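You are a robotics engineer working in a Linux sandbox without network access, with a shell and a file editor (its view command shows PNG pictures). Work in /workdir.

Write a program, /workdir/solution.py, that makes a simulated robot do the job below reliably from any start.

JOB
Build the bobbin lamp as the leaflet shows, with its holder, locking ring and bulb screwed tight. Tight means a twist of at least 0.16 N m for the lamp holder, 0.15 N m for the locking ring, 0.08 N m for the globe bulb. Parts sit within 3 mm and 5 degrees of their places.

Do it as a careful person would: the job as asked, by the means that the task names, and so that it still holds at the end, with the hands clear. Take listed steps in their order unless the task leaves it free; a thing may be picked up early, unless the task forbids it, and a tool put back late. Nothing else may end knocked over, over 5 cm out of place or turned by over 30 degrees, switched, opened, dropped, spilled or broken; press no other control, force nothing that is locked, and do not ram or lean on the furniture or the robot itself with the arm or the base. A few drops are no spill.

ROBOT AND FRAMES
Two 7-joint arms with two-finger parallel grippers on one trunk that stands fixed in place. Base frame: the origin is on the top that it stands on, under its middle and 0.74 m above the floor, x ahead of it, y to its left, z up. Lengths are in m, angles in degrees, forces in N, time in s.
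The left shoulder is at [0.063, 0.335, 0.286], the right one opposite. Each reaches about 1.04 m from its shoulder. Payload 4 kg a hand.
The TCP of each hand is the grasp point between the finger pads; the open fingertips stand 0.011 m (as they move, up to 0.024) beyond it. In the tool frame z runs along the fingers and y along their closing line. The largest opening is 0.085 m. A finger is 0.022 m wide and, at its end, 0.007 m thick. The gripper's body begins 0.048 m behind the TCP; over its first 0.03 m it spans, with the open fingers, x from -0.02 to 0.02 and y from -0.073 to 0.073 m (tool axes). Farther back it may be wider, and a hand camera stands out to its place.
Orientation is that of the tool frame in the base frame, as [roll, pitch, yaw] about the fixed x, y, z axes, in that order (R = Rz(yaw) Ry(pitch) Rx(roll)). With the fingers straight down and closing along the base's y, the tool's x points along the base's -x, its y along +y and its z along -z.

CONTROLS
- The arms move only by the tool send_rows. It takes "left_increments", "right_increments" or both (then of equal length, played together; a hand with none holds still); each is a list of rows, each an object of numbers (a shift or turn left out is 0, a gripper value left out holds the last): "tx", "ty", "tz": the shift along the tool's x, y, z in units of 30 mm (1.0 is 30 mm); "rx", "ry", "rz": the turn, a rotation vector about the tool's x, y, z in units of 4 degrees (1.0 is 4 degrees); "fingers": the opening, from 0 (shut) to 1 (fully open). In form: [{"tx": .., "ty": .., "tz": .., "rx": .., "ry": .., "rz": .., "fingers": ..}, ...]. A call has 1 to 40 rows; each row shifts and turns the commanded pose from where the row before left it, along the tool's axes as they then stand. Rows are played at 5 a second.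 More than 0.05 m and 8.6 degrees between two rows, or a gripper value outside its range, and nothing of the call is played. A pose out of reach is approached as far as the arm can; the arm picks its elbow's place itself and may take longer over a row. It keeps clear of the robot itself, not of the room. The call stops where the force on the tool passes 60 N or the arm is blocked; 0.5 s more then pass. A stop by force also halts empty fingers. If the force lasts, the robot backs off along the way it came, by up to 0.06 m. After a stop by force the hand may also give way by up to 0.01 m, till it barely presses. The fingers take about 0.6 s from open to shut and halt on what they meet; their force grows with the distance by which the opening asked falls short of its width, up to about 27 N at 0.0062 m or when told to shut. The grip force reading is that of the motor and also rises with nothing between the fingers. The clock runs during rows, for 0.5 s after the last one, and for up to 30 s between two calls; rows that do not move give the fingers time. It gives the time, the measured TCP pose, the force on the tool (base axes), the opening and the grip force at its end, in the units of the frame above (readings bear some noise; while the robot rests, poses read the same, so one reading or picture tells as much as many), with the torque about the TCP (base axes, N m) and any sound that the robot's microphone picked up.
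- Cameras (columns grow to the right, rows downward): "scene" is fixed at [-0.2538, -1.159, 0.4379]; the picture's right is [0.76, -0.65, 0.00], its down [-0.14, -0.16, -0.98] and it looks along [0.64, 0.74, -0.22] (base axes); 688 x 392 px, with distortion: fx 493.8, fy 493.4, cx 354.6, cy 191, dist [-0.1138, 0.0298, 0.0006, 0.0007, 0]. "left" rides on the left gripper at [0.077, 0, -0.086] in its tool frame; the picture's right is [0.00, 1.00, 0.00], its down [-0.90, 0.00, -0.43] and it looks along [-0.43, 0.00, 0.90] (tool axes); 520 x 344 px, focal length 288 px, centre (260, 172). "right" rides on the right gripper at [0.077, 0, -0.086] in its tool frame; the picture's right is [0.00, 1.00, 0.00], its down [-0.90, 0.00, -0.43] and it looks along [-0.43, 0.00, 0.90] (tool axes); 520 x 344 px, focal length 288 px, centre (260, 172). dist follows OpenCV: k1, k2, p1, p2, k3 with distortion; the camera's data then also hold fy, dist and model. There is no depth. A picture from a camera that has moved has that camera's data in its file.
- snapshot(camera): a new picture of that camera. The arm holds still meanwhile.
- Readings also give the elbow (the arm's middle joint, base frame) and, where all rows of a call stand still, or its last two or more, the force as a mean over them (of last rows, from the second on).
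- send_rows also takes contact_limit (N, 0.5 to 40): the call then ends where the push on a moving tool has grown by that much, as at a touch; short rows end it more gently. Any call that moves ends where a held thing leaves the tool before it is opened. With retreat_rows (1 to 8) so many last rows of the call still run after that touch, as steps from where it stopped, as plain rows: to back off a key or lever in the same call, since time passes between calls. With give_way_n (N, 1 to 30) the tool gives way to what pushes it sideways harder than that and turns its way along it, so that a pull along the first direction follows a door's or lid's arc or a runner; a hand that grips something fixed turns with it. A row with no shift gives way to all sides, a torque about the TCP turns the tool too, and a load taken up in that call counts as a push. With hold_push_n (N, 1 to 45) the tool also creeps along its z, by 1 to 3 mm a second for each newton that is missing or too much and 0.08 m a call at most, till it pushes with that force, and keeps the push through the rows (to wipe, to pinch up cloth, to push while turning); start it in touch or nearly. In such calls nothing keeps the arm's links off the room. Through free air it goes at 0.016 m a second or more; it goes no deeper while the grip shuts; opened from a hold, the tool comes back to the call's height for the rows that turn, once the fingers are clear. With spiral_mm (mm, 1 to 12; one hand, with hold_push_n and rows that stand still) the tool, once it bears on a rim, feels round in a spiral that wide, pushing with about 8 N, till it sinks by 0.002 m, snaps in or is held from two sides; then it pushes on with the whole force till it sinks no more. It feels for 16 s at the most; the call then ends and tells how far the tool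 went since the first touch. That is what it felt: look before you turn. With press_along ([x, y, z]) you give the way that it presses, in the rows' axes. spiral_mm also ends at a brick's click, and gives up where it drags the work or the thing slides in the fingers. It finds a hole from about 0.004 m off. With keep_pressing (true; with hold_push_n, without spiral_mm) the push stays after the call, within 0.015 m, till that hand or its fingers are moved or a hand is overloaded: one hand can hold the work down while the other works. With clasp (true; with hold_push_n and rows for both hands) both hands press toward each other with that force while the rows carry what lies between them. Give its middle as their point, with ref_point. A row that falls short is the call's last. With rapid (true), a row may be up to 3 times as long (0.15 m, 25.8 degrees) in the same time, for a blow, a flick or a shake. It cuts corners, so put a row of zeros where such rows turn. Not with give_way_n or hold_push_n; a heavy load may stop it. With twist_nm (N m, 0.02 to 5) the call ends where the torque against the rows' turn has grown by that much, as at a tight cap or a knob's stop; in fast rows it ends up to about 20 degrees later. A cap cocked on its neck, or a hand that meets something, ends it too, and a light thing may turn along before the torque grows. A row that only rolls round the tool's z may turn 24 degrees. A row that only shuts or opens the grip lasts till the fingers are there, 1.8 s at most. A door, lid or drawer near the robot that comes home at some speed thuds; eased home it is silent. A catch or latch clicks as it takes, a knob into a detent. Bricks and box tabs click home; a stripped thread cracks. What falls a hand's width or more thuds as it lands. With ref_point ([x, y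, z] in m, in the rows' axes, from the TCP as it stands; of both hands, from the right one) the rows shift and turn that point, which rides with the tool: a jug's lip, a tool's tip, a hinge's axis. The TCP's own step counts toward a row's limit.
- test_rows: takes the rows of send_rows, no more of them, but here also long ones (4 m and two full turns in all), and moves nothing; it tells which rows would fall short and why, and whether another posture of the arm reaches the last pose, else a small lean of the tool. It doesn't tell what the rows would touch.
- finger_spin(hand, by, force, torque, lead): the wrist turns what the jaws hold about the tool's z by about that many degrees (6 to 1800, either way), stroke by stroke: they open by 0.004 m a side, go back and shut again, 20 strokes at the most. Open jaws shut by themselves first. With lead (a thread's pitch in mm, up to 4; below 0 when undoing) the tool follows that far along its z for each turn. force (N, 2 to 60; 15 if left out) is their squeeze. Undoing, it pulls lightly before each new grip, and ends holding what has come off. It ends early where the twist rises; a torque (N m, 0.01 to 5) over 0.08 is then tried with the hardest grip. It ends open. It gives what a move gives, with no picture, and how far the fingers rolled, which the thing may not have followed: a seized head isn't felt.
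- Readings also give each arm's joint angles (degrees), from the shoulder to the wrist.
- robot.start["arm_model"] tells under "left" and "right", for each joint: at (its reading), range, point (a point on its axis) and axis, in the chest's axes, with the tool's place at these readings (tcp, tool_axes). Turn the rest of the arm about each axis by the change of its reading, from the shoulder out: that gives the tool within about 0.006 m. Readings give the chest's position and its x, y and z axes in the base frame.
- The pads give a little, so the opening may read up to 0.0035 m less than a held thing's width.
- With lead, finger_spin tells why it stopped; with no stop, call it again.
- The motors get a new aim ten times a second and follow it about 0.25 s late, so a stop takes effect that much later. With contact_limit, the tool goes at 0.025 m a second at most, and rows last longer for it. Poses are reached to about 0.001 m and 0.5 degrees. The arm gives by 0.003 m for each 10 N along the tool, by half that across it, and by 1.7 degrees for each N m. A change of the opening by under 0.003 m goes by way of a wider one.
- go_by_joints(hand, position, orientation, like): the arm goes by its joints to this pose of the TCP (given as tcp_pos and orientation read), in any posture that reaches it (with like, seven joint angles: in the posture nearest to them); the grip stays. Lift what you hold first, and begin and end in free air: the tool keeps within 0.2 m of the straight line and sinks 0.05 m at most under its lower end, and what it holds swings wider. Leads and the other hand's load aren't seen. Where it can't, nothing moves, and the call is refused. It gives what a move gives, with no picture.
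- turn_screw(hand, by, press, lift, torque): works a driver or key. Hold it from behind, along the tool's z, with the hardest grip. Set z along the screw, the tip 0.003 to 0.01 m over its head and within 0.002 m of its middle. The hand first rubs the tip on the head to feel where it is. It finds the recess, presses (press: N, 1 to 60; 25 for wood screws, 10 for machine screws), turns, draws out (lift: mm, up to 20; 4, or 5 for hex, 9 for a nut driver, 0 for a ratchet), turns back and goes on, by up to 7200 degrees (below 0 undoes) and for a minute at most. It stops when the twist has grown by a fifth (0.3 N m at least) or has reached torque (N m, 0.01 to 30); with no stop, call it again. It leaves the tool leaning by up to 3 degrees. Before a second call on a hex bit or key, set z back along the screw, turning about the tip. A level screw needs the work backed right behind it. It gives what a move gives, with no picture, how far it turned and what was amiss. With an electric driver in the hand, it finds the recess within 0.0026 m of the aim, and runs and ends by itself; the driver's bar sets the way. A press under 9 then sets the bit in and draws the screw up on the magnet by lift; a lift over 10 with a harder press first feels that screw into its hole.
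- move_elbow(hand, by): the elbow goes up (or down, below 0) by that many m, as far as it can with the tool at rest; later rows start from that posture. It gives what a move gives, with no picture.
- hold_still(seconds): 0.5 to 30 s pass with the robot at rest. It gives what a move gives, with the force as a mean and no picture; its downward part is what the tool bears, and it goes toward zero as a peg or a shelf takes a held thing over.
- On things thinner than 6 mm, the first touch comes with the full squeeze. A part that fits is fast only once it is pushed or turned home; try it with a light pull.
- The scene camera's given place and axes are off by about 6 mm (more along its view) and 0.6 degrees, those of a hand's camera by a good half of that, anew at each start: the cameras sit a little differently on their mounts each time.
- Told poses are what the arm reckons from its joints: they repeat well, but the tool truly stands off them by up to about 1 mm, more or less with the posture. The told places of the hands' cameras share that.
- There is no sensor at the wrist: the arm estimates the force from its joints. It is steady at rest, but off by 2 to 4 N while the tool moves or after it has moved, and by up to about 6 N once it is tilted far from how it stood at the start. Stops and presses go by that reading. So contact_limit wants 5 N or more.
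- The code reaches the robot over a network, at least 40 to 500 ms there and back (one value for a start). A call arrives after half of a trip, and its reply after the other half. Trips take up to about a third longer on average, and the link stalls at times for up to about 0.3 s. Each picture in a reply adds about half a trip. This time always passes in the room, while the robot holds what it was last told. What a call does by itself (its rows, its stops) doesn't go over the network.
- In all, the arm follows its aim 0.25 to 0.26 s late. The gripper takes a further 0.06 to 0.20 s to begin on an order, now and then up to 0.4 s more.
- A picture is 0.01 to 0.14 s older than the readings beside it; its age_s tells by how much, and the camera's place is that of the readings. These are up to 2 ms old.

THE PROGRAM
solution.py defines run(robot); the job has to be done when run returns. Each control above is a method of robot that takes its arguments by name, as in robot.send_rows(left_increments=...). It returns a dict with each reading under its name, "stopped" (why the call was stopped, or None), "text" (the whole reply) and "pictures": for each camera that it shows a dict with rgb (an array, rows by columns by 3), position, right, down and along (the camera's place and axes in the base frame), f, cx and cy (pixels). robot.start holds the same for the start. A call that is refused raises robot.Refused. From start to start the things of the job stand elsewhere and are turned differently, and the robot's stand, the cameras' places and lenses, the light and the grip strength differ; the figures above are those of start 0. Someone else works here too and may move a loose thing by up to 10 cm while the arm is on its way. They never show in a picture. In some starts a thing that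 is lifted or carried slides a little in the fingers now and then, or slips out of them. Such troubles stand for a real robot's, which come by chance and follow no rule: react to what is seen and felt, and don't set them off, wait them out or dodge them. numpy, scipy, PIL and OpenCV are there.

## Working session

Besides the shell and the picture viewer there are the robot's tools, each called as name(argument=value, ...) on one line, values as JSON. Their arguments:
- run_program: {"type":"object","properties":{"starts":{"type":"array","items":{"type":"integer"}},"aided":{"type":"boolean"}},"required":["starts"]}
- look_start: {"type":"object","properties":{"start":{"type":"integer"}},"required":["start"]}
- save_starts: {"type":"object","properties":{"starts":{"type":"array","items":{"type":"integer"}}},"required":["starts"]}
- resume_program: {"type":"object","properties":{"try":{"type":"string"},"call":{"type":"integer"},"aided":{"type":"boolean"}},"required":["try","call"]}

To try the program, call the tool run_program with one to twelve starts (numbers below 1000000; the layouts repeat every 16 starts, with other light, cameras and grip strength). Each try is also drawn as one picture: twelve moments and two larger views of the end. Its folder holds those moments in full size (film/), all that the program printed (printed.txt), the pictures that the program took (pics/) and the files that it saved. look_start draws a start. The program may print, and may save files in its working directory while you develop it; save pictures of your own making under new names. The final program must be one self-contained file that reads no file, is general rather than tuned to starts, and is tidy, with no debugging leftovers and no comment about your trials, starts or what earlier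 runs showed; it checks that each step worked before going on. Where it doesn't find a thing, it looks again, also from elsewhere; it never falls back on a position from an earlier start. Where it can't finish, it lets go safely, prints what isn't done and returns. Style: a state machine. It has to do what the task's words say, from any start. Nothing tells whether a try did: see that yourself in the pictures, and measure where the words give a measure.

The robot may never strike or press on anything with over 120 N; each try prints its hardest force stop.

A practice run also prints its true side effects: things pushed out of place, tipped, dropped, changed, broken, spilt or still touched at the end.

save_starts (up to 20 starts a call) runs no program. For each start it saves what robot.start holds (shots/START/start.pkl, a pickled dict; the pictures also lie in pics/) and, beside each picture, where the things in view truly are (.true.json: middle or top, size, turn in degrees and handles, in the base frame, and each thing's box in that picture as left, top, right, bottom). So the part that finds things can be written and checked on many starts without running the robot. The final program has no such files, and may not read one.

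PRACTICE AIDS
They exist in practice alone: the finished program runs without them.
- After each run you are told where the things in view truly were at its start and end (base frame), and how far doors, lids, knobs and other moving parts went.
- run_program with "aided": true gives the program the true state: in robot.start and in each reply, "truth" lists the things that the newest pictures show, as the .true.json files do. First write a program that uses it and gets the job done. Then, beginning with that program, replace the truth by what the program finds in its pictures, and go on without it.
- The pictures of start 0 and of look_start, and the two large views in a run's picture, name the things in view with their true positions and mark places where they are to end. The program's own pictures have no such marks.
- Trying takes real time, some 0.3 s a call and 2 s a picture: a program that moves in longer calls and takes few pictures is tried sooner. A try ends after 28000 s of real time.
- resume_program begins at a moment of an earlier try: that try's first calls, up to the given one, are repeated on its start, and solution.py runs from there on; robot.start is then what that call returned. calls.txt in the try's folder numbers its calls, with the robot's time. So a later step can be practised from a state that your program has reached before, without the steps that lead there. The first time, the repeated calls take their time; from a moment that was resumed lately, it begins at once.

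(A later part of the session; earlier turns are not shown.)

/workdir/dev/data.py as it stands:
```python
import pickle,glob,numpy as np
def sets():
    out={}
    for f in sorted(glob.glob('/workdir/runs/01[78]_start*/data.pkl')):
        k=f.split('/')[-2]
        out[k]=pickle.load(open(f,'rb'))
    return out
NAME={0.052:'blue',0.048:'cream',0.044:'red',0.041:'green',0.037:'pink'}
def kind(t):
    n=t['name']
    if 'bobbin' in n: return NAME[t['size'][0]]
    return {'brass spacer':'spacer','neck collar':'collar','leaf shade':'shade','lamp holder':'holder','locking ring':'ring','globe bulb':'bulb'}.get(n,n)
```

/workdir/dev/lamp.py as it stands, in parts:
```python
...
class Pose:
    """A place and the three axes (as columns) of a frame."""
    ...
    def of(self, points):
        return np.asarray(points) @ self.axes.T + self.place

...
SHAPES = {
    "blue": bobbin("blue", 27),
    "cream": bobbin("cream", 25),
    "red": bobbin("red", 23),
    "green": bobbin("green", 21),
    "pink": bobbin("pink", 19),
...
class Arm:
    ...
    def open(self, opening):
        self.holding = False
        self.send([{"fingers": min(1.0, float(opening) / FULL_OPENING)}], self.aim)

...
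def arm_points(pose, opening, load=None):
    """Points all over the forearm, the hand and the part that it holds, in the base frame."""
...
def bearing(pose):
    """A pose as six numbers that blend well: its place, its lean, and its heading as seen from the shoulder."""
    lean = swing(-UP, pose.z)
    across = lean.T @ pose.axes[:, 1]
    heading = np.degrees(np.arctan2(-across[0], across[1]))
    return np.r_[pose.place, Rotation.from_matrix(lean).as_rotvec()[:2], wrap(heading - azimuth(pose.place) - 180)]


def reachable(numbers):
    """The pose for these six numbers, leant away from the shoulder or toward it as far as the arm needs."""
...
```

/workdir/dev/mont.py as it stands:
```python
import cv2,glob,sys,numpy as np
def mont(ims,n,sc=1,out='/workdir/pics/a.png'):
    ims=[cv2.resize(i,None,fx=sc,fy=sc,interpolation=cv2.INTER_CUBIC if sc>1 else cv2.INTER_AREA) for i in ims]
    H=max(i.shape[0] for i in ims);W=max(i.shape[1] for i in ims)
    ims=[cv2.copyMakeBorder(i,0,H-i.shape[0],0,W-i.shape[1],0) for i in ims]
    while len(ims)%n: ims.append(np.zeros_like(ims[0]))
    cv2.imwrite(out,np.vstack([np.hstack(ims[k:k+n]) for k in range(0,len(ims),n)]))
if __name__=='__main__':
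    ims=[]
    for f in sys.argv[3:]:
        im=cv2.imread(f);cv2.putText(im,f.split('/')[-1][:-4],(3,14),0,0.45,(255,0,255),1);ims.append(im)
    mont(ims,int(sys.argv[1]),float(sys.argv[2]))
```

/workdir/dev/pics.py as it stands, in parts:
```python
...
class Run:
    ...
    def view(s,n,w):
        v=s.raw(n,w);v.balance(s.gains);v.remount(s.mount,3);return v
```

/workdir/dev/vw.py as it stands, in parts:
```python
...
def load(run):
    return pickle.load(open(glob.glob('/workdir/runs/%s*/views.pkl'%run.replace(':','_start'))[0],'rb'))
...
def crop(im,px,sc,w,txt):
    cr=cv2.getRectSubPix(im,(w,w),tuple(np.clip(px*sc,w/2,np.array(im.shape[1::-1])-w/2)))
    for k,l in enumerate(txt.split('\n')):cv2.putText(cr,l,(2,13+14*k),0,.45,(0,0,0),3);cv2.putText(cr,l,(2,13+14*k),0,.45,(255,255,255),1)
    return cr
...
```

run_program(starts=[3012,3013,3014,3015,3020,3021,3022,3023,3016,3017,3018,3019])

```text
start 3012: the program ran to its end; ended at 840 s after 305 calls; force stops 0; side effects: none; picture: runs/041_start3012/film.png
truly, at the start (base frame, m): wooden bobbin middle [0.188, -0.208, 0.022], turned -171.0 degrees; brass spacer middle [0.45, -0.276, 0.024], turned 0.0 degrees; wooden bobbin middle [0.588, -0.052, 0.022], turned -3.0 degrees; brass spacer middle [0.39, -0.276, 0.024], turned 0.0 degrees; wooden bobbin middle [0.692, -0.145, 0.022], turned 89.0 degrees; brass spacer middle [0.33, -0.276, 0.024], turned 0.0 degrees; wooden bobbin middle [0.535, -0.289, 0.022], turned -81.0 degrees; brass spacer middle [0.27, -0.276, 0.024], turned 0.0 degrees; wooden bobbin middle [0.247, -0.056, 0.022], turned 69.0 degrees; neck collar middle [0.648, -0.058, 0.018], turned 108.0 degrees; leaf shade middle [0.972, -0.097, 0.059], turned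 -9.0 degrees; lamp holder middle [0.6, -0.285, 0.041], turned -2.0 degrees; locking ring middle [0.925, -0.247, 0.018], turned -49.0 degrees; globe bulb middle [0.621, -0.353, 0.038], turned -71.0 degrees; lamp leaflet middle [0.553, 0.161, 0.133], turned 2.0 degrees; lamp board middle [0.58, -0.181, 0.015], turned 0.0 degrees
truly, at the end (base frame, m): wooden bobbin middle [0.58, -0.152, 0.05], turned 65.0 degrees; brass spacer middle [0.581, -0.151, 0.064], turned 18.0 degrees; wooden bobbin middle [0.581, -0.151, 0.078], turned -60.0 degrees; brass spacer middle [0.58, -0.152, 0.092], turned 9.0 degrees; wooden bobbin middle [0.58, -0.152, 0.106], turned 129.0 degrees; brass spacer middle [0.581, -0.151, 0.119], turned 6.0 degrees; wooden bobbin middle [0.581, -0.151, 0.133], turned -78.0 degrees; brass spacer middle [0.581, -0.151, 0.147], turned 4.0 degrees; wooden bobbin middle [0.58, -0.151, 0.161], turned 62.0 degrees; neck collar middle [0.581, -0.151, 0.177], turned 102.0 degrees; leaf shade middle [0.58, -0.151, 0.241], turned 79.0 degrees; lamp holder middle [0.58, -0.151, 0.214], turned 1.0 degrees; locking ring middle [0.58, -0.151, 0.226], turned 39.0 degrees; globe bulb middle [0.58, -0.151, 0.263], turned -63.0 degrees; lamp leaflet middle [0.553, 0.161, 0.133], turned 2.0 degrees; lamp plinth middle [0.58, -0.151, 0.103], turned -3.0 degrees
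The lamp is built.

start 3013: the program ran to its end; ended at 833 s after 289 calls; force stops 0; side effects: none; picture: runs/041_start3013/film.png
truly, at the start (base frame, m): wooden bobbin middle [0.357, -0.043, 0.022], turned 69.0 degrees; brass spacer middle [0.45, -0.276, 0.024], turned 0.0 degrees; wooden bobbin middle [0.249, -0.212, 0.022], turned -43.0 degrees; brass spacer middle [0.39, -0.276, 0.024], turned 0.0 degrees; wooden bobbin middle [0.723, -0.362, 0.01], turned 97.0 degrees; brass spacer middle [0.33, -0.276, 0.024], turned 0.0 degrees; wooden bobbin middle [0.57, -0.305, 0.022], turned -101.0 degrees; brass spacer middle [0.27, -0.276, 0.024], turned 0.0 degrees; wooden bobbin middle [0.228, -0.032, 0.022], turned 162.0 degrees; neck collar middle [0.275, -0.37, 0.006], turned 11.0 degrees; leaf shade middle [0.911, -0.081, 0.061], turned -14.0 degrees; lamp holder middle [0.411, -0.137, 0.041], turned 5.0 degrees; locking ring middle [0.634, -0.295, 0.018], turned 25.0 degrees; globe bulb middle [0.739, -0.045, 0.05], turned -71.0 degrees; lamp plinth middle [0.58, -0.151, 0.103], turned 0.0 degrees; lamp leaflet middle [0.585, 0.206, 0.133], turned -8.0 degrees
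truly, at the end (base frame, m): wooden bobbin middle [0.58, -0.151, 0.05], turned -77.0 degrees; brass spacer middle [0.58, -0.152, 0.092], turned -18.0 degrees; wooden bobbin middle [0.58, -0.151, 0.078], turned 4.0 degrees; brass spacer middle [0.58, -0.151, 0.064], turned -97.0 degrees; wooden bobbin middle [0.58, -0.151, 0.106], turned -177.0 degrees; brass spacer middle [0.58, -0.151, 0.119], turned 4.0 degrees; wooden bobbin middle [0.58, -0.151, 0.133], turned -108.0 degrees; brass spacer middle [0.58, -0.152, 0.147], turned 3.0 degrees; wooden bobbin middle [0.581, -0.152, 0.161], turned 145.0 degrees; leaf shade middle [0.58, -0.151, 0.241], turned 5.0 degrees; lamp holder middle [0.58, -0.151, 0.214], turned -2.0 degrees; locking ring middle [0.58, -0.151, 0.226], turned 57.0 degrees; globe bulb middle [0.58, -0.151, 0.263], turned -66.0 degrees; lamp leaflet middle [0.585, 0.206, 0.133], turned -8.0 degrees; lamp plinth middle [0.58, -0.151, 0.103], turned -3.0 degrees
The lamp is built.

start 3014: the program ran to its end; ended at 803 s after 304 calls; force stops 0; side effects: none; picture: runs/041_start3014/film.png
truly, at the start (base frame, m): wooden bobbin middle [0.187, -0.244, 0.022], turned 160.0 degrees; brass spacer middle [0.45, -0.276, 0.024], turned 0.0 degrees; wooden bobbin middle [0.372, -0.074, 0.022], turned -98.0 degrees; brass spacer middle [0.39, -0.276, 0.024], turned 0.0 degrees; wooden bobbin middle [0.464, -0.208, 0.022], turned -27.0 degrees; brass spacer middle [0.33, -0.276, 0.024], turned 0.0 degrees; wooden bobbin middle [0.469, -0.111, 0.022], turned 108.0 degrees; brass spacer middle [0.27, -0.276, 0.024], turned 0.0 degrees; wooden bobbin middle [0.367, -0.172, 0.022], turned -175.0 degrees; neck collar middle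 [0.249, -0.235, 0.018], turned 83.0 degrees; leaf shade middle [0.9, -0.241, 0.061], turned 117.0 degrees; lamp holder middle [0.602, -0.365, 0.029], turned -180.0 degrees; locking ring middle [0.682, -0.026, 0.016], turned 150.0 degrees; globe bulb middle [0.528, -0.317, 0.05], turned 179.0 degrees; lamp plinth middle [0.58, -0.151, 0.103], turned 0.0 degrees; lamp leaflet middle [0.653, 0.147, 0.133], turned 0.0 degrees
truly, at the end (base frame, m): wooden bobbin middle [0.58, -0.151, 0.05], turned 66.0 degrees; brass spacer middle [0.58, -0.152, 0.064], turned -18.0 degrees; wooden bobbin middle [0.58, -0.151, 0.078], turned -99.0 degrees; brass spacer middle [0.58, -0.151, 0.092], turned 12.0 degrees; wooden bobbin middle [0.58, -0.151, 0.106], turned -35.0 degrees; brass spacer middle [0.581, -0.151, 0.119], turned 12.0 degrees; wooden bobbin middle [0.581, -0.151, 0.133], turned 101.0 degrees; brass spacer middle [0.58, -0.151, 0.147], turned -11.0 degrees; wooden bobbin middle [0.581, -0.151, 0.161], turned 176.0 degrees; leaf shade middle [0.58, -0.151, 0.241], turned 127.0 degrees; lamp holder middle [0.58, -0.151, 0.214], turned -178.0 degrees; locking ring middle [0.58, -0.151, 0.226], turned 94.0 degrees; globe bulb middle [0.58, -0.151, 0.263], turned -172.0 degrees; lamp plinth middle [0.58, -0.151, 0.103], turned -3.0 degrees; lamp leaflet middle [0.653, 0.147, 0.133], turned 0.0 degrees
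The lamp is built.

start 3015: the program ran to its end; ended at 804 s after 296 calls; force stops 0; side effects: none; picture: runs/041_start3015/film.png
truly, at the start (base frame, m): wooden bobbin middle [0.472, -0.023, 0.019], turned 28.0 degrees; brass spacer middle [0.45, -0.276, 0.024], turned 0.0 degrees; wooden bobbin middle [0.286, -0.339, 0.019], turned 78.0 degrees; brass spacer middle [0.39, -0.276, 0.024], turned 0.0 degrees; wooden bobbin middle [0.434, -0.34, 0.018], turned 148.0 degrees; brass spacer middle [0.33, -0.276, 0.024], turned 0.0 degrees; wooden bobbin middle [0.699, -0.105, 0.022], turned -171.0 degrees; brass spacer middle [0.27, -0.276, 0.024], turned 0.0 degrees; wooden bobbin middle [0.192, -0.201, 0.022], turned -140.0 degrees; neck collar middle [0.307, -0.045, 0.018], turned -112.0 degrees; leaf shade middle [0.941, -0.196, 0.061], turned -41.0 degrees; lamp holder middle [0.409, -0.132, 0.041], turned -88.0 degrees; locking ring middle [0.513, -0.258, 0.018], turned -134.0 degrees; globe bulb middle [0.623, -0.021, 0.038], turned 32.0 degrees; lamp leaflet middle [0.635, 0.154, 0.133], turned -2.0 degrees; lamp plinth middle [0.58, -0.151, 0.103], turned 0.0 degrees
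truly, at the end (base frame, m): wooden bobbin middle [0.58, -0.152, 0.05], turned 29.0 degrees; brass spacer middle [0.58, -0.152, 0.064], turned -31.0 degrees; wooden bobbin middle [0.58, -0.152, 0.078], turned -151.0 degrees; brass spacer middle [0.58, -0.152, 0.092], turned -14.0 degrees; wooden bobbin middle [0.58, -0.151, 0.106], turned -92.0 degrees; brass spacer middle [0.58, -0.151, 0.119], turned -7.0 degrees; wooden bobbin middle [0.58, -0.152, 0.133], turned -179.0 degrees; brass spacer middle [0.58, -0.152, 0.147], turned 6.0 degrees; wooden bobbin middle [0.58, -0.152, 0.161], turned -124.0 degrees; leaf shade middle [0.58, -0.151, 0.241], turned -11.0 degrees; lamp holder middle [0.58, -0.151, 0.214], turned -96.0 degrees; locking ring middle [0.58, -0.151, 0.226], turned 0.0 degrees; globe bulb middle [0.58, -0.151, 0.263], turned -67.0 degrees; lamp leaflet middle [0.635, 0.154, 0.133], turned -2.0 degrees; lamp plinth middle [0.58, -0.151, 0.103], turned -3.0 degrees
The lamp is built.

start 3020: the program ran to its end; ended at 826 s after 302 calls; force stops 0; side effects: none; picture: runs/041_start3020/film.png
truly, at the start (base frame, m): wooden bobbin middle [0.46, -0.02, 0.018], turned -68.0 degrees; brass spacer middle [0.45, -0.276, 0.024], turned 0.0 degrees; wooden bobbin middle [0.195, -0.163, 0.022], turned -99.0 degrees; brass spacer middle [0.39, -0.276, 0.024], turned 0.0 degrees; wooden bobbin middle [0.296, -0.117, 0.022], turned 58.0 degrees; brass spacer middle [0.33, -0.276, 0.024], turned 0.0 degrees; wooden bobbin middle [0.516, -0.353, 0.01], turned -147.0 degrees; brass spacer middle [0.27, -0.276, 0.024], turned 0.0 degrees; wooden bobbin middle [0.405, -0.328, 0.022], turned -71.0 degrees; neck collar middle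 [0.212, -0.105, 0.018], turned -55.0 degrees; leaf shade middle [0.92, -0.064, 0.06], turned -99.0 degrees; lamp holder middle [0.582, -0.33, 0.041], turned 108.0 degrees; locking ring middle [0.824, -0.258, 0.018], turned -95.0 degrees; globe bulb middle [0.536, -0.046, 0.05], turned 102.0 degrees; lamp leaflet middle [0.561, 0.142, 0.133], turned 6.0 degrees; lamp plinth middle [0.58, -0.151, 0.103], turned 0.0 degrees
truly, at the end (base frame, m): wooden bobbin middle [0.581, -0.151, 0.05], turned -53.0 degrees; wooden bobbin middle [0.58, -0.151, 0.078], turned -102.0 degrees; brass spacer middle [0.58, -0.15, 0.092], turned 6.0 degrees; wooden bobbin middle [0.58, -0.15, 0.106], turned 36.0 degrees; brass spacer middle [0.58, -0.151, 0.119], turned 2.0 degrees; wooden bobbin middle [0.58, -0.151, 0.133], turned 147.0 degrees; brass spacer middle [0.581, -0.151, 0.147], turned -11.0 degrees; wooden bobbin middle [0.581, -0.151, 0.161], turned -70.0 degrees; neck collar middle [0.581, -0.151, 0.177], turned -81.0 degrees; leaf shade middle [0.58, -0.151, 0.241], turned -72.0 degrees; locking ring middle [0.58, -0.151, 0.226], turned -104.0 degrees; globe bulb middle [0.58, -0.151, 0.263], turned 87.0 degrees; lamp leaflet middle [0.561, 0.142, 0.133], turned 6.0 degrees; lamp plinth middle [0.58, -0.151, 0.103], turned -3.0 degrees
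The lamp is built.

start 3021: the program ran to its end; ended at 908 s after 338 calls; force stops 0; side effects: none; picture: runs/041_start3021/film.png
truly, at the start (base frame, m): wooden bobbin middle [0.172, -0.273, 0.019], turned -9.0 degrees; brass spacer middle [0.45, -0.276, 0.024], turned 0.0 degrees; wooden bobbin middle [0.391, -0.1, 0.022], turned -4.0 degrees; brass spacer middle [0.39, -0.276, 0.024], turned 0.0 degrees; wooden bobbin middle [0.488, -0.341, 0.017], turned 0.0 degrees; brass spacer middle [0.33, -0.276, 0.024], turned 0.0 degrees; wooden bobbin middle [0.302, -0.036, 0.022], turned -12.0 degrees; brass spacer middle [0.27, -0.276, 0.024], turned 0.0 degrees; wooden bobbin middle [0.181, -0.109, 0.022], turned 5.0 degrees; neck collar middle [0.636, -0.317, 0.018], turned 50.0 degrees; leaf shade middle [0.903, -0.272, 0.061], turned -131.0 degrees; lamp holder middle [0.524, 0.043, 0.019], turned -1.0 degrees; locking ring middle [0.69, -0.153, 0.018], turned -109.0 degrees; globe bulb middle [0.537, -0.274, 0.05], turned 22.0 degrees; lamp leaflet middle [0.632, 0.19, 0.133], turned 11.0 degrees; lamp plinth middle [0.58, -0.151, 0.103], turned 0.0 degrees
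truly, at the end (base frame, m): wooden bobbin middle [0.58, -0.151, 0.05], turned -108.0 degrees; brass spacer middle [0.581, -0.15, 0.064], turned -18.0 degrees; wooden bobbin middle [0.581, -0.15, 0.078], turned -18.0 degrees; brass spacer middle [0.581, -0.151, 0.092], turned 7.0 degrees; wooden bobbin middle [0.581, -0.152, 0.106], turned 76.0 degrees; brass spacer middle [0.58, -0.151, 0.119], turned 1.0 degrees; wooden bobbin middle [0.58, -0.151, 0.133], turned -21.0 degrees; brass spacer middle [0.581, -0.151, 0.147], turned 1.0 degrees; wooden bobbin middle [0.581, -0.151, 0.161], turned -33.0 degrees; neck collar middle [0.581, -0.151, 0.177], turned 50.0 degrees; leaf shade middle [0.58, -0.151, 0.241], turned -64.0 degrees; lamp holder middle [0.58, -0.151, 0.214], turned 15.0 degrees; locking ring middle [0.58, -0.151, 0.226], turned -103.0 degrees; globe bulb middle [0.58, -0.151, 0.263], turned 77.0 degrees; lamp leaflet middle [0.632, 0.19, 0.133], turned 11.0 degrees; lamp plinth middle [0.58, -0.151, 0.103], turned -3.0 degrees
shade: it does not go on
The lamp is built.

start 3022: the program ran to its end; ended at 795 s after 289 calls; force stops 0; side effects: none; picture: runs/041_start3022/film.png
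truly, at the start (base frame, m): wooden bobbin middle [0.311, -0.086, 0.022], turned 20.0 degrees; brass spacer middle [0.45, -0.276, 0.024], turned 0.0 degrees; wooden bobbin middle [0.42, -0.328, 0.022], turned -94.0 degrees; brass spacer middle [0.39, -0.276, 0.024], turned 0.0 degrees; wooden bobbin middle [0.638, -0.012, 0.015], turned 85.0 degrees; brass spacer middle [0.33, -0.276, 0.024], turned 0.0 degrees; wooden bobbin middle [0.514, -0.045, 0.022], turned 178.0 degrees; brass spacer middle [0.27, -0.276, 0.024], turned 0.0 degrees; wooden bobbin middle [0.189, -0.081, 0.022], turned 99.0 degrees; neck collar middle [0.381, -0.037, 0.018], turned -160.0 degrees; leaf shade middle [0.964, -0.174, 0.061], turned -73.0 degrees; lamp holder middle [0.748, -0.076, 0.041], turned -21.0 degrees; locking ring middle [0.538, -0.301, 0.018], turned 51.0 degrees; globe bulb middle [0.466, -0.171, 0.05], turned 177.0 degrees; lamp leaflet middle [0.699, 0.163, 0.133], turned -11.0 degrees; lamp board middle [0.58, -0.181, 0.015], turned 0.0 degrees
truly, at the end (base frame, m): wooden bobbin middle [0.579, -0.151, 0.05], turned -107.0 degrees; wooden bobbin middle [0.58, -0.151, 0.078], turned -133.0 degrees; brass spacer middle [0.579, -0.151, 0.092], turned 6.0 degrees; wooden bobbin middle [0.579, -0.152, 0.106], turned 31.0 degrees; brass spacer middle [0.579, -0.152, 0.119], turned 6.0 degrees; wooden bobbin middle [0.579, -0.151, 0.133], turned 179.0 degrees; brass spacer middle [0.58, -0.152, 0.147], turned 42.0 degrees; wooden bobbin middle [0.579, -0.152, 0.161], turned 45.0 degrees; leaf shade middle [0.58, -0.151, 0.241], turned -41.0 degrees; lamp holder middle [0.58, -0.151, 0.214], turned -28.0 degrees; locking ring middle [0.58, -0.151, 0.226], turned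 124.0 degrees; globe bulb middle [0.58, -0.151, 0.263], turned -39.0 degrees; lamp plinth middle [0.58, -0.151, 0.103], turned -3.0 degrees
The lamp is built.

start 3023: the program ran to its end; ended at 852 s after 290 calls; force stops 0; side effects: none; picture: runs/041_start3023/film.png
truly, at the start (base frame, m): wooden bobbin middle [0.398, -0.015, 0.016], turned -175.0 degrees; brass spacer middle [0.45, -0.276, 0.024], turned 0.0 degrees; wooden bobbin middle [0.225, -0.117, 0.022], turned 64.0 degrees; brass spacer middle [0.39, -0.276, 0.024], turned 0.0 degrees; wooden bobbin middle [0.212, -0.264, 0.022], turned -45.0 degrees; brass spacer middle [0.33, -0.276, 0.024], turned 0.0 degrees; wooden bobbin middle [0.361, -0.09, 0.022], turned -8.0 degrees; brass spacer middle [0.27, -0.276, 0.024], turned 0.0 degrees; wooden bobbin middle [0.244, -0.02, 0.016], turned 41.0 degrees; neck collar middle [0.556, -0.053, 0.018], turned -20.0 degrees; leaf shade middle [0.958, -0.074, 0.058], turned -149.0 degrees; lamp holder middle [0.872, -0.321, 0.041], turned -155.0 degrees; locking ring middle [0.62, -0.263, 0.018], turned -150.0 degrees; globe bulb middle [0.528, -0.289, 0.05], turned -32.0 degrees; lamp leaflet middle [0.541, 0.169, 0.133], turned -12.0 degrees; lamp plinth middle [0.58, -0.151, 0.103], turned 0.0 degrees
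truly, at the end (base frame, m): wooden bobbin middle [0.581, -0.151, 0.05], turned 116.0 degrees; brass spacer middle [0.581, -0.151, 0.064], turned -18.0 degrees; wooden bobbin middle [0.58, -0.151, 0.078], turned 47.0 degrees; brass spacer middle [0.58, -0.151, 0.092], turned 10.0 degrees; wooden bobbin middle [0.581, -0.152, 0.106], turned -1.0 degrees; brass spacer middle [0.581, -0.15, 0.119], turned -18.0 degrees; wooden bobbin middle [0.581, -0.151, 0.133], turned -17.0 degrees; brass spacer middle [0.581, -0.152, 0.147], turned 5.0 degrees; wooden bobbin middle [0.58, -0.152, 0.161], turned -12.0 degrees; neck collar middle [0.581, -0.152, 0.177], turned -70.0 degrees; leaf shade middle [0.58, -0.151, 0.241], turned -62.0 degrees; lamp holder middle [0.58, -0.151, 0.214], turned -142.0 degrees; locking ring middle [0.58, -0.151, 0.226], turned 157.0 degrees; globe bulb middle [0.58, -0.151, 0.263], turned 63.0 degrees; lamp leaflet middle [0.541, 0.169, 0.133], turned -12.0 degrees; lamp plinth middle [0.58, -0.151, 0.103], turned -3.0 degrees
The lamp is built.

start 3016: the program ran to its end; ended at 816 s after 289 calls; force stops 0; side effects: none; picture: runs/041_start3016/film.png
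truly, at the start (base frame, m): wooden bobbin middle [0.694, -0.081, 0.022], turned -114.0 degrees; brass spacer middle [0.45, -0.276, 0.024], turned 0.0 degrees; wooden bobbin middle [0.537, -0.04, 0.022], turned -178.0 degrees; brass spacer middle [0.39, -0.276, 0.024], turned 0.0 degrees; wooden bobbin middle [0.197, -0.187, 0.022], turned 55.0 degrees; brass spacer middle [0.33, -0.276, 0.024], turned 0.0 degrees; wooden bobbin middle [0.26, -0.02, 0.016], turned 125.0 degrees; brass spacer middle [0.27, -0.276, 0.024], turned 0.0 degrees; wooden bobbin middle [0.528, -0.343, 0.016], turned -77.0 degrees; neck collar middle [0.339, -0.064, 0.018], turned -169.0 degrees; leaf shade middle [0.975, -0.135, 0.061], turned 69.0 degrees; lamp holder middle [0.519, -0.27, 0.041], turned 110.0 degrees; locking ring middle [0.861, -0.302, 0.018], turned 44.0 degrees; globe bulb middle [0.634, -0.35, 0.038], turned -86.0 degrees; lamp leaflet middle [0.499, 0.164, 0.133], turned -2.0 degrees; lamp plinth middle [0.58, -0.151, 0.103], turned 0.0 degrees
truly, at the end (base frame, m): wooden bobbin middle [0.581, -0.151, 0.05], turned 165.0 degrees; brass spacer middle [0.58, -0.151, 0.064], turned 11.0 degrees; wooden bobbin middle [0.58, -0.152, 0.078], turned 171.0 degrees; brass spacer middle [0.58, -0.152, 0.092], turned 13.0 degrees; wooden bobbin middle [0.58, -0.151, 0.106], turned 86.0 degrees; brass spacer middle [0.579, -0.151, 0.119], turned -18.0 degrees; wooden bobbin middle [0.581, -0.151, 0.133], turned 18.0 degrees; brass spacer middle [0.58, -0.151, 0.147], turned 3.0 degrees; wooden bobbin middle [0.58, -0.151, 0.161], turned 4.0 degrees; neck collar middle [0.58, -0.151, 0.177], turned 169.0 degrees; leaf shade middle [0.58, -0.151, 0.241], turned 103.0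 degrees; lamp holder middle [0.58, -0.151, 0.214], turned 110.0 degrees; globe bulb middle [0.58, -0.151, 0.263], turned -70.0 degrees; lamp leaflet middle [0.499, 0.164, 0.133], turned -2.0 degrees; lamp plinth middle [0.58, -0.151, 0.103], turned -3.0 degrees
The lamp is built.

start 3017: the program ran to its end; ended at 790 s after 289 calls; force stops 0; side effects: none; picture: runs/041_start3017/film.png
truly, at the start (base frame, m): wooden bobbin middle [0.182, -0.212, 0.022], turned 38.0 degrees; brass spacer middle [0.45, -0.276, 0.024], turned 0.0 degrees; wooden bobbin middle [0.54, -0.022, 0.018], turned -65.0 degrees; brass spacer middle [0.39, -0.276, 0.024], turned 0.0 degrees; wooden bobbin middle [0.604, -0.27, 0.022], turned 154.0 degrees; brass spacer middle [0.33, -0.276, 0.024], turned 0.0 degrees; wooden bobbin middle [0.331, -0.146, 0.022], turned -101.0 degrees; brass spacer middle [0.27, -0.276, 0.024], turned 0.0 degrees; wooden bobbin middle [0.517, -0.249, 0.022], turned -140.0 degrees; neck collar middle [0.6, -0.367, 0.006], turned 68.0 degrees; leaf shade middle [0.973, -0.11, 0.061], turned -107.0 degrees; lamp holder middle [0.701, -0.316, 0.041], turned -19.0 degrees; locking ring middle [0.789, -0.152, 0.018], turned -74.0 degrees; globe bulb middle [0.737, -0.043, 0.05], turned -7.0 degrees; lamp plinth middle [0.58, -0.151, 0.103], turned 0.0 degrees; lamp leaflet middle [0.58, 0.172, 0.133], turned 6.0 degrees
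truly, at the end (base frame, m): wooden bobbin middle [0.581, -0.151, 0.05], turned -89.0 degrees; brass spacer middle [0.581, -0.151, 0.064], turned 14.0 degrees; wooden bobbin middle [0.581, -0.151, 0.078], turned -123.0 degrees; brass spacer middle [0.581, -0.151, 0.092], turned 12.0 degrees; wooden bobbin middle [0.581, -0.151, 0.106], turned 145.0 degrees; brass spacer middle [0.581, -0.151, 0.119], turned 2.0 degrees; wooden bobbin middle [0.581, -0.151, 0.133], turned -108.0 degrees; brass spacer middle [0.581, -0.151, 0.147], turned 4.0 degrees; wooden bobbin middle [0.581, -0.15, 0.161], turned -142.0 degrees; neck collar middle [0.581, -0.151, 0.177], turned 71.0 degrees; leaf shade middle [0.58, -0.151, 0.241], turned -18.0 degrees; lamp holder middle [0.58, -0.151, 0.214], turned -17.0 degrees; locking ring middle [0.58, -0.151, 0.226], turned -86.0 degrees; globe bulb middle [0.58, -0.151, 0.263], turned -1.0 degrees; lamp leaflet middle [0.58, 0.172, 0.133], turned 6.0 degrees; lamp plinth middle [0.58, -0.151, 0.103], turned -3.0 degrees
The lamp is built.

start 3018: the program ran to its end; ended at 777 s after 296 calls; force stops 0; side effects: none; picture: runs/041_start3018/film.png
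truly, at the start (base frame, m): wooden bobbin middle [0.398, -0.075, 0.022], turned -68.0 degrees; brass spacer middle [0.45, -0.276, 0.024], turned 0.0 degrees; wooden bobbin middle [0.185, -0.295, 0.022], turned -76.0 degrees; brass spacer middle [0.39, -0.276, 0.024], turned 0.0 degrees; wooden bobbin middle [0.64, -0.038, 0.022], turned 107.0 degrees; brass spacer middle [0.33, -0.276, 0.024], turned 0.0 degrees; wooden bobbin middle [0.48, -0.015, 0.015], turned 128.0 degrees; brass spacer middle [0.27, -0.276, 0.024], turned 0.0 degrees; wooden bobbin middle [0.24, -0.189, 0.022], turned 136.0 degrees; neck collar middle [0.46, -0.318, 0.018], turned -93.0 degrees; leaf shade middle [0.932, -0.121, 0.061], turned -85.0 degrees; lamp holder middle [0.485, -0.109, 0.041], turned -93.0 degrees; locking ring middle [0.733, -0.265, 0.018], turned -139.0 degrees; globe bulb middle [0.788, -0.148, 0.05], turned -85.0 degrees; lamp leaflet middle [0.693, 0.158, 0.133], turned 8.0 degrees; lamp plinth middle [0.58, -0.151, 0.103], turned 0.0 degrees
truly, at the end (base frame, m): wooden bobbin middle [0.579, -0.151, 0.05], turned -169.0 degrees; brass spacer middle [0.579, -0.151, 0.064], turned 28.0 degrees; wooden bobbin middle [0.58, -0.151, 0.078], turned -138.0 degrees; wooden bobbin middle [0.58, -0.151, 0.106], turned 106.0 degrees; brass spacer middle [0.579, -0.151, 0.119], turned 4.0 degrees; wooden bobbin middle [0.579, -0.151, 0.133], turned -6.0 degrees; brass spacer middle [0.579, -0.151, 0.147], turned 5.0 degrees; wooden bobbin middle [0.579, -0.151, 0.161], turned 118.0 degrees; leaf shade middle [0.58, -0.151, 0.241], turned 20.0 degrees; lamp holder middle [0.58, -0.151, 0.214], turned -100.0 degrees; locking ring middle [0.58, -0.151, 0.226], turned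 -148.0 degrees; globe bulb middle [0.58, -0.151, 0.263], turned -70.0 degrees; lamp plinth middle [0.58, -0.151, 0.103], turned -3.0 degrees
The lamp is built.

start 3019: the program ran to its end; ended at 743 s after 293 calls; force stops 0; side effects: none; picture: runs/041_start3019/film.png
truly, at the start (base frame, m): wooden bobbin middle [0.558, -0.033, 0.022], turned 85.0 degrees; brass spacer middle [0.45, -0.276, 0.024], turned 0.0 degrees; wooden bobbin middle [0.254, -0.339, 0.018], turned 126.0 degrees; brass spacer middle [0.39, -0.276, 0.024], turned 0.0 degrees; wooden bobbin middle [0.469, -0.175, 0.022], turned -92.0 degrees; brass spacer middle [0.33, -0.276, 0.024], turned 0.0 degrees; wooden bobbin middle [0.397, -0.075, 0.022], turned 166.0 degrees; brass spacer middle [0.27, -0.276, 0.024], turned 0.0 degrees; wooden bobbin middle [0.195, -0.216, 0.022], turned -1.0 degrees; neck collar middle [0.337, -0.033, 0.018], turned -105.0 degrees; leaf shade middle [0.893, -0.067, 0.061], turned -128.0 degrees; lamp holder middle [0.884, -0.26, 0.041], turned -167.0 degrees; locking ring middle [0.764, -0.357, 0.006], turned -53.0 degrees; globe bulb middle [0.68, -0.165, 0.05], turned 78.0 degrees; lamp leaflet middle [0.518, 0.167, 0.133], turned -17.0 degrees; lamp plinth middle [0.58, -0.151, 0.103], turned 0.0 degrees
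truly, at the end (base frame, m): wooden bobbin middle [0.58, -0.151, 0.05], turned 13.0 degrees; brass spacer middle [0.58, -0.151, 0.064], turned -17.0 degrees; wooden bobbin middle [0.58, -0.151, 0.078], turned -126.0 degrees; brass spacer middle [0.58, -0.151, 0.092], turned 12.0 degrees; wooden bobbin middle [0.58, -0.152, 0.106], turned -118.0 degrees; brass spacer middle [0.58, -0.151, 0.119], turned 10.0 degrees; wooden bobbin middle [0.581, -0.152, 0.133], turned 162.0 degrees; brass spacer middle [0.581, -0.151, 0.147], turned 6.0 degrees; wooden bobbin middle [0.58, -0.152, 0.161], turned 27.0 degrees; neck collar middle [0.58, -0.152, 0.177], turned -153.0 degrees; leaf shade middle [0.58, -0.151, 0.241], turned -106.0 degrees; locking ring middle [0.58, -0.151, 0.226], turned -126.0 degrees; globe bulb middle [0.58, -0.151, 0.263], turned 72.0 degrees; lamp leaflet middle [0.518, 0.167, 0.133], turned -17.0 degrees; lamp plinth middle [0.58, -0.151, 0.103], turned -3.0 degrees
The lamp is built.
```

View /workdir/runs/041_start3021/film.png

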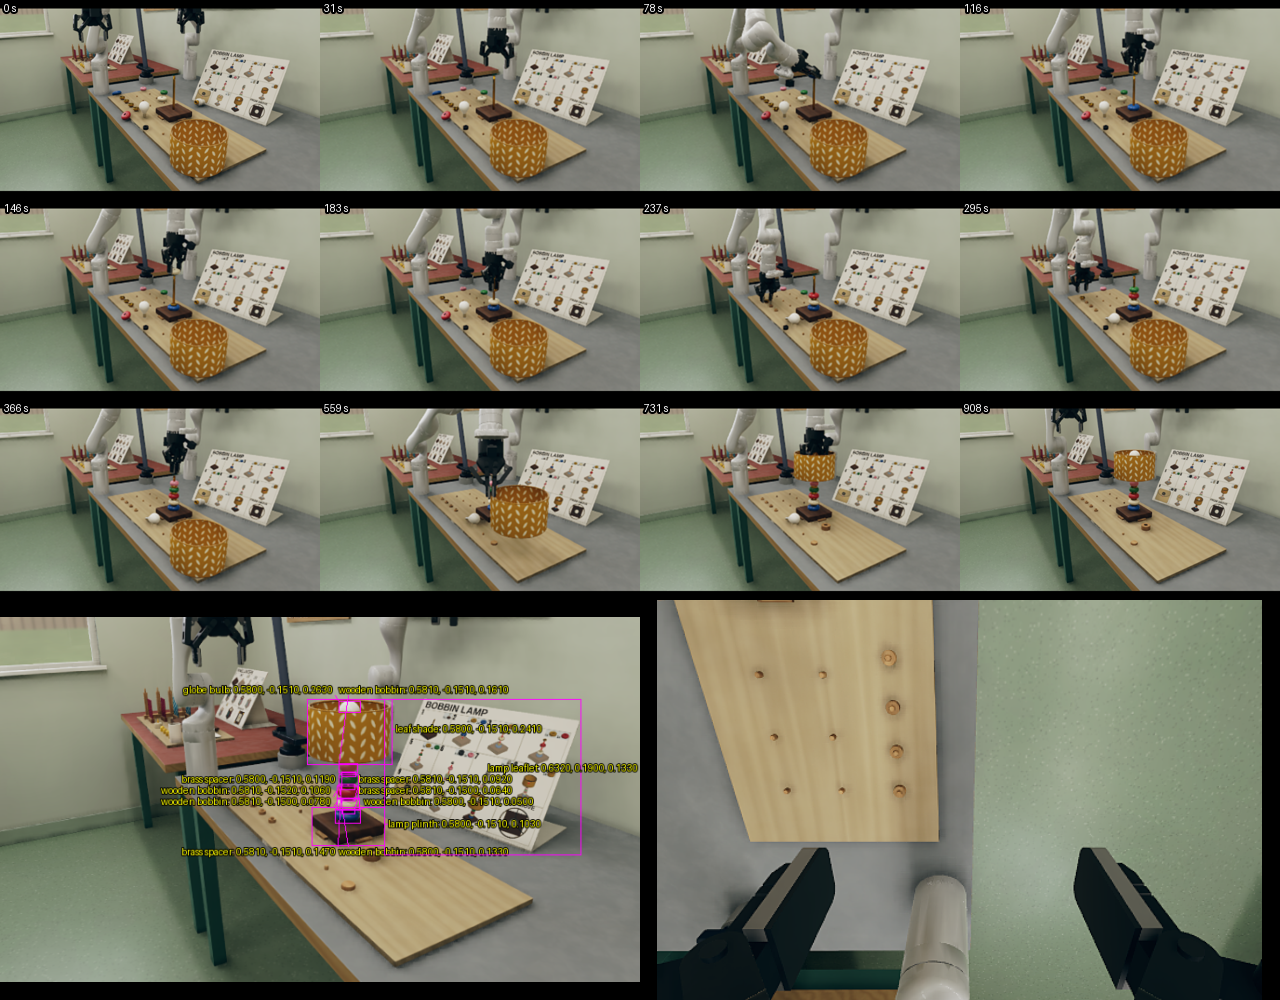

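```bash
cd /workdir; ls runs/041_start3021/film runs/041_start3021/pics | tr '\n' ' ' | cut -c1-1500; sed -n '225,275p' runs/041_start3021/calls.txt | tr '\n' ';'; cat dev/pics.py
```

```text
runs/041_start3021/film: 00_0s.png 01_31s.png 02_78s.png 03_116s.png 04_146s.png 05_183s.png 06_237s.png 07_295s.png 08_366s.png 09_559s.png 10_731s.png 11_908s.png  runs/041_start3021/pics: 000_left.json 000_left.png 000_right.json 000_right.png 000_scene.json 000_scene.png 006_right.json 006_right.png 008_right.json 008_right.png 011_right.json 011_right.png 013_right.json 013_right.png 016_right.json 016_right.png 018_right.json 018_right.png 021_right.json 021_right.png 024_right.json 024_right.png 026_right.json 026_right.png 029_right.json 029_right.png 035_right.json 035_right.png 044_right.json 044_right.png 047_right.json 047_right.png 049_right.json 049_right.png 052_right.json 052_right.png 054_right.json 054_right.png 060_right.json 060_right.png 069_right.json 069_right.png 071_right.json 071_right.png 074_right.json 074_right.png 076_right.json 076_right.png 082_right.json 082_right.png 091_right.json 091_right.png 093_right.json 093_right.png 096_right.json 096_right.png 098_right.json 098_right.png 104_right.json 104_right.png 112_right.json 112_right.png 114_right.json 114_right.png 117_right.json 117_right.png 119_right.json 119_right.png 125_right.json 125_right.png 133_right.json 133_right.png 135_right.json 135_right.png 137_right.json 137_right.png 140_right.json 140_right.png 145_right.json 145_right.png 153_right.json 153_right.png 155_right.json 155_right.png 158_right.json 158_right.png 160_right.json 160_right.png 165_right.json 165_right.png 175_ri
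225 545.4 s send_rows;226 545.5 s snapshot;227 549.8 s send_rows;228 549.9 s snapshot;229 551.8 s send_rows;230 552.0 s snapshot;231 554.9 s send_rows;232 555.1 s snapshot;233 556.5 s send_rows;234 557.7 s send_rows;235 559.4 s send_rows;236 563.1 s send_rows;237 563.3 s snapshot;238 565.4 s send_rows;239 566.7 s send_rows;240 572.5 s send_rows;241 574.2 s send_rows;242 574.4 s snapshot;243 576.1 s send_rows;244 577.4 s send_rows;245 578.3 s send_rows;246 581.9 s send_rows;247 584.2 s send_rows;248 584.4 s snapshot;249 586.6 s send_rows;250 587.8 s send_rows;251 593.7 s send_rows;252 595.2 s send_rows;253 595.3 s snapshot;254 597.5 s send_rows;255 598.8 s send_rows;256 599.8 s send_rows;257 600.0 s snapshot;258 608.3 s send_rows;259 608.5 s snapshot;260 610.6 s send_rows;261 610.8 s snapshot;262 614.0 s send_rows;263 614.1 s snapshot;264 615.8 s send_rows;265 617.2 s send_rows;266 619.0 s send_rows;267 623.1 s send_rows;268 628.2 s send_rows;269 629.4 s send_rows;270 631.1 s send_rows;271 635.2 s send_rows;272 635.4 s snapshot;273 638.5 s send_rows;274 638.6 s snapshot;275 641.2 s send_rows;# views from the pics folder of a run without debug wrapper
import json,glob,sys,numpy as np
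from PIL import Image
sys.path.insert(0,'/workdir/dev')
from lamp import *
def pic(f):
    d=json.load(open(f[:-4]+'.json'));d['rgb']=np.array(Image.open(f).convert('RGB'));return d
class Run:
    def __init__(s,name):
        s.d='/workdir/runs/%s/pics/'%name;s.n=sorted(int(f.split('/')[-1].split('_')[0]) for f in glob.glob(s.d+'*_right.png'))[1:]
        s.m=Pose(np.array([0.077,0,-0.086]),Rotation.from_matrix(np.column_stack([[0,1,0],[-.9032,0,-.4293],[-.4293,0,.9032]])).as_matrix())
        vs=[s.raw(n,.085) for n in s.n[:7]]
        for v in vs: v.remount(np.zeros(6),12)
        board,s.gains=find_board(vs[:4]);plinth=rectangle(vs[:4],'walnut',PLINTH_TOP,(.12,.12))
        for v in vs[4:]: s.gains=v.balance(s.gains)
        s.mount,board,plinth,share=calibrate(vs,board,plinth)
        for v in vs: v.remount(s.mount,3)
        s.bench=Bench(board,plinth,find_leaflet(vs));s.survey=vs
    def raw(s,n,w):
        p=pic(s.d+'%03d_right.png'%n);return View(p,told_pose(p)*s.m.inverse(),w)
    def view(s,n,w):
        v=s.raw(n,w);v.balance(s.gains);v.remount(s.mount,3);return v
```

```bash
cd /workdir && python - <<'E'
from PIL import Image,ImageDraw
import glob
d='runs/041_start3021/'
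fs=[d+'film/05_183s.png',d+'film/06_237s.png']+[d+'pics/%03d_right.png'%n for n in (104,112,114,117,119,125,133,135,137,140)]
W,H=500,320
M=Image.new('RGB',(W*4,H*3))
for i,f in enumerate(fs):
    im=Image.open(f).convert('RGB')
    if 'film' in f: w,h=im.size;im=im.crop((int(w*.28),int(h*.35),int(w*.68),int(h*.8)))
    im=im.resize((W,H));ImageDraw.Draw(im).text((4,4),f.split('/')[-1],fill=(255,0,0));M.paste(im,(i%4*W,i//4*H))
M.save('pics/a.png')
E
sed -n '80,125p' runs/041_start3021/calls.txt | tr '\n' ';'; for n in 112 114 117 119 125; do python -c "
import json;d=json.load(open('runs/041_start3021/pics/${n}_right.json'));print($n,d['position'],d['along'],[k for k in d if k not in('position','along','right','down')], d.get('clock'))"; done
```

```text
80 167.9 s send_rows;81 168.9 s send_rows;82 170.6 s send_rows;83 173.5 s send_rows;84 173.7 s snapshot;85 175.4 s send_rows;86 176.3 s send_rows;87 179.2 s send_rows;88 183.0 s send_rows;89 184.5 s send_rows;90 186.0 s send_rows;91 186.1 s snapshot;92 190.6 s send_rows;93 190.8 s snapshot;94 193.7 s send_rows;95 193.9 s snapshot;96 197.5 s send_rows;97 197.7 s snapshot;98 200.0 s send_rows;99 201.1 s send_rows;100 202.8 s send_rows;101 206.7 s send_rows;102 206.8 s snapshot;103 208.2 s send_rows;104 209.1 s send_rows;105 212.4 s send_rows;106 225.1 s send_rows;107 226.2 s send_rows;108 227.8 s send_rows;109 228.0 s snapshot;110 232.2 s send_rows;111 232.4 s snapshot;112 234.1 s send_rows;113 234.3 s snapshot;114 237.1 s send_rows;115 237.3 s snapshot;116 238.6 s send_rows;117 239.7 s send_rows;118 241.4 s send_rows;119 244.9 s send_rows;120 245.0 s snapshot;121 246.4 s send_rows;122 247.3 s send_rows;123 250.3 s send_rows;124 254.2 s send_rows;125 255.7 s send_rows;112 [0.6554, -0.1331, 0.3299] [-0.388, -0.0979, -0.9164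] ['f', 'cx', 'cy', 'age_s'] None
114 [0.5039, -0.4382, 0.2123] [-0.0409, 0.6072, -0.7936] ['f', 'cx', 'cy', 'age_s'] None
117 [0.505, -0.4352, 0.1389] [-0.0545, 0.6055, -0.794] ['f', 'cx', 'cy', 'age_s'] None
119 [0.5021, -0.4389, 0.1008] [-0.0251, 0.6338, -0.7731] ['f', 'cx', 'cy', 'age_s'] None
125 [0.5802, -0.1521, 0.3478] [-0.0947, -0.023, -0.9952] ['f', 'cx', 'cy', 'age_s'] None
```

View /workdir/pics/a.png

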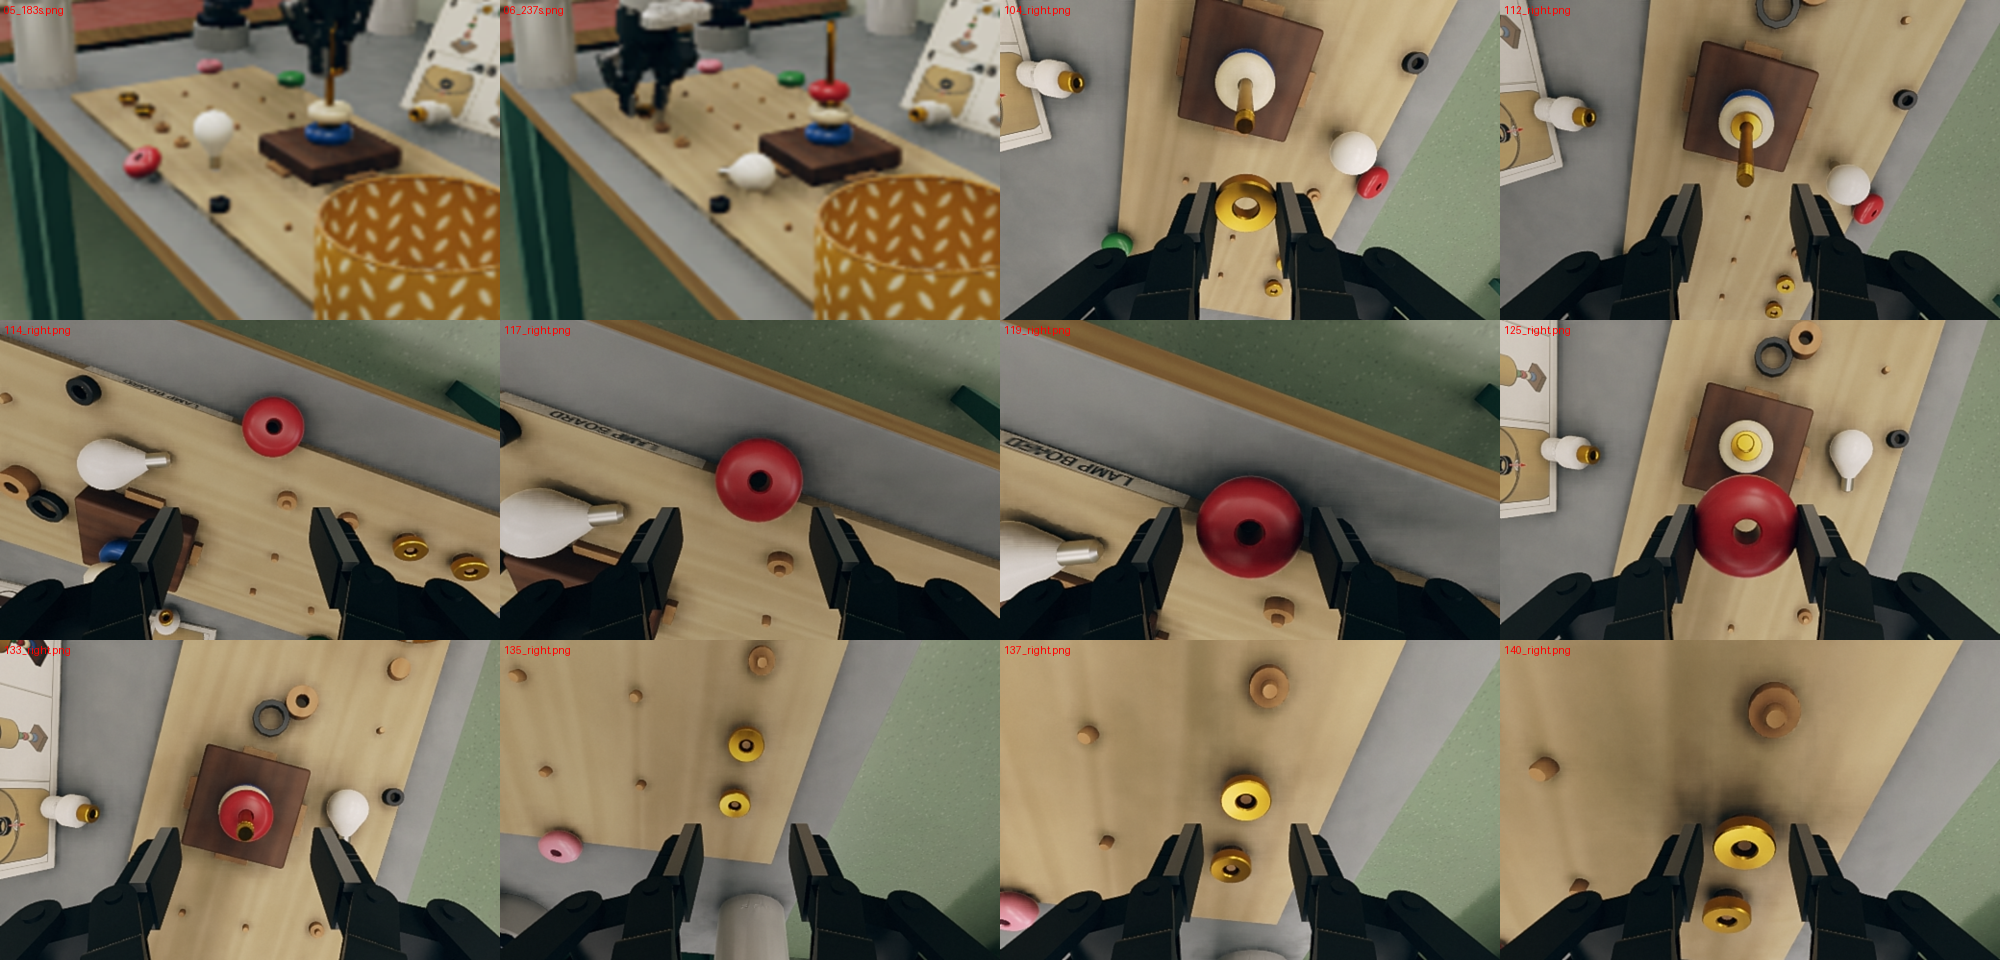

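```bash
cd /workdir/dev && cat > t40.py <<'E'
from pics import *
from tl import show,dots,mont
R=Run('041_start3021')
a,b=R.view(112,.04).hand,R.view(114,.058).hand
bulb=Pose(np.array([.537,-.274,.0645])).of(SHAPES['bulb'].skin)
from scipy.spatial import cKDTree
T=cKDTree(bulb)
print(a.place.round(3),b.place.round(3),'least gap on the straight line',min(T.query(arm_points(reachable(s),.058))[0].min() for s in np.linspace(bearing(a),bearing(b),40)).round(3))
print([n for n in R.n if 255<n<330])
E
python t40.py; cd ..; python - <<'E'
from PIL import Image,ImageDraw
import glob,json
d='runs/041_start3021/pics/'
ns=sorted(int(f.split('/')[-1][:3]) for f in glob.glob(d+'*_right.png'))
snaps=[int(l.split()[0]) for l in open('runs/041_start3021/calls.txt') if 'snapshot' in l]
m=dict(zip(snaps,ns[1:]));sel=[m[k] for k in (232,237,242,248,253,257)]
W,H=640,423
M=Image.new('RGB',(W*3,H*2))
for i,n in enumerate(sel):
    im=Image.open(d+'%03d_right.png'%n).convert('RGB').resize((W,H));ImageDraw.Draw(im).text((4,4),str(n),fill=(255,0,0));M.paste(im,(i%3*W,i//3*H))
    print(n,json.load(open(d+'%03d_right.json'%n))['position'])
M.save('pics/a.png')
E
```

```text
[ 0.584 -0.152  0.241] [ 0.488 -0.347  0.143] least gap on the straight line 0.059
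[263, 265, 267, 269, 275, 280, 286, 292, 296, 298, 300, 302, 312, 314, 316, 318, 323]
269 [0.8976, -0.3653, 0.2291]
275 [0.6015, -0.2335, 0.4821]
280 [0.6399, -0.2164, 0.433]
286 [0.6298, -0.2129, 0.484]
292 [0.6629, -0.1836, 0.4257]
296 [0.6631, -0.1836, 0.446]
```

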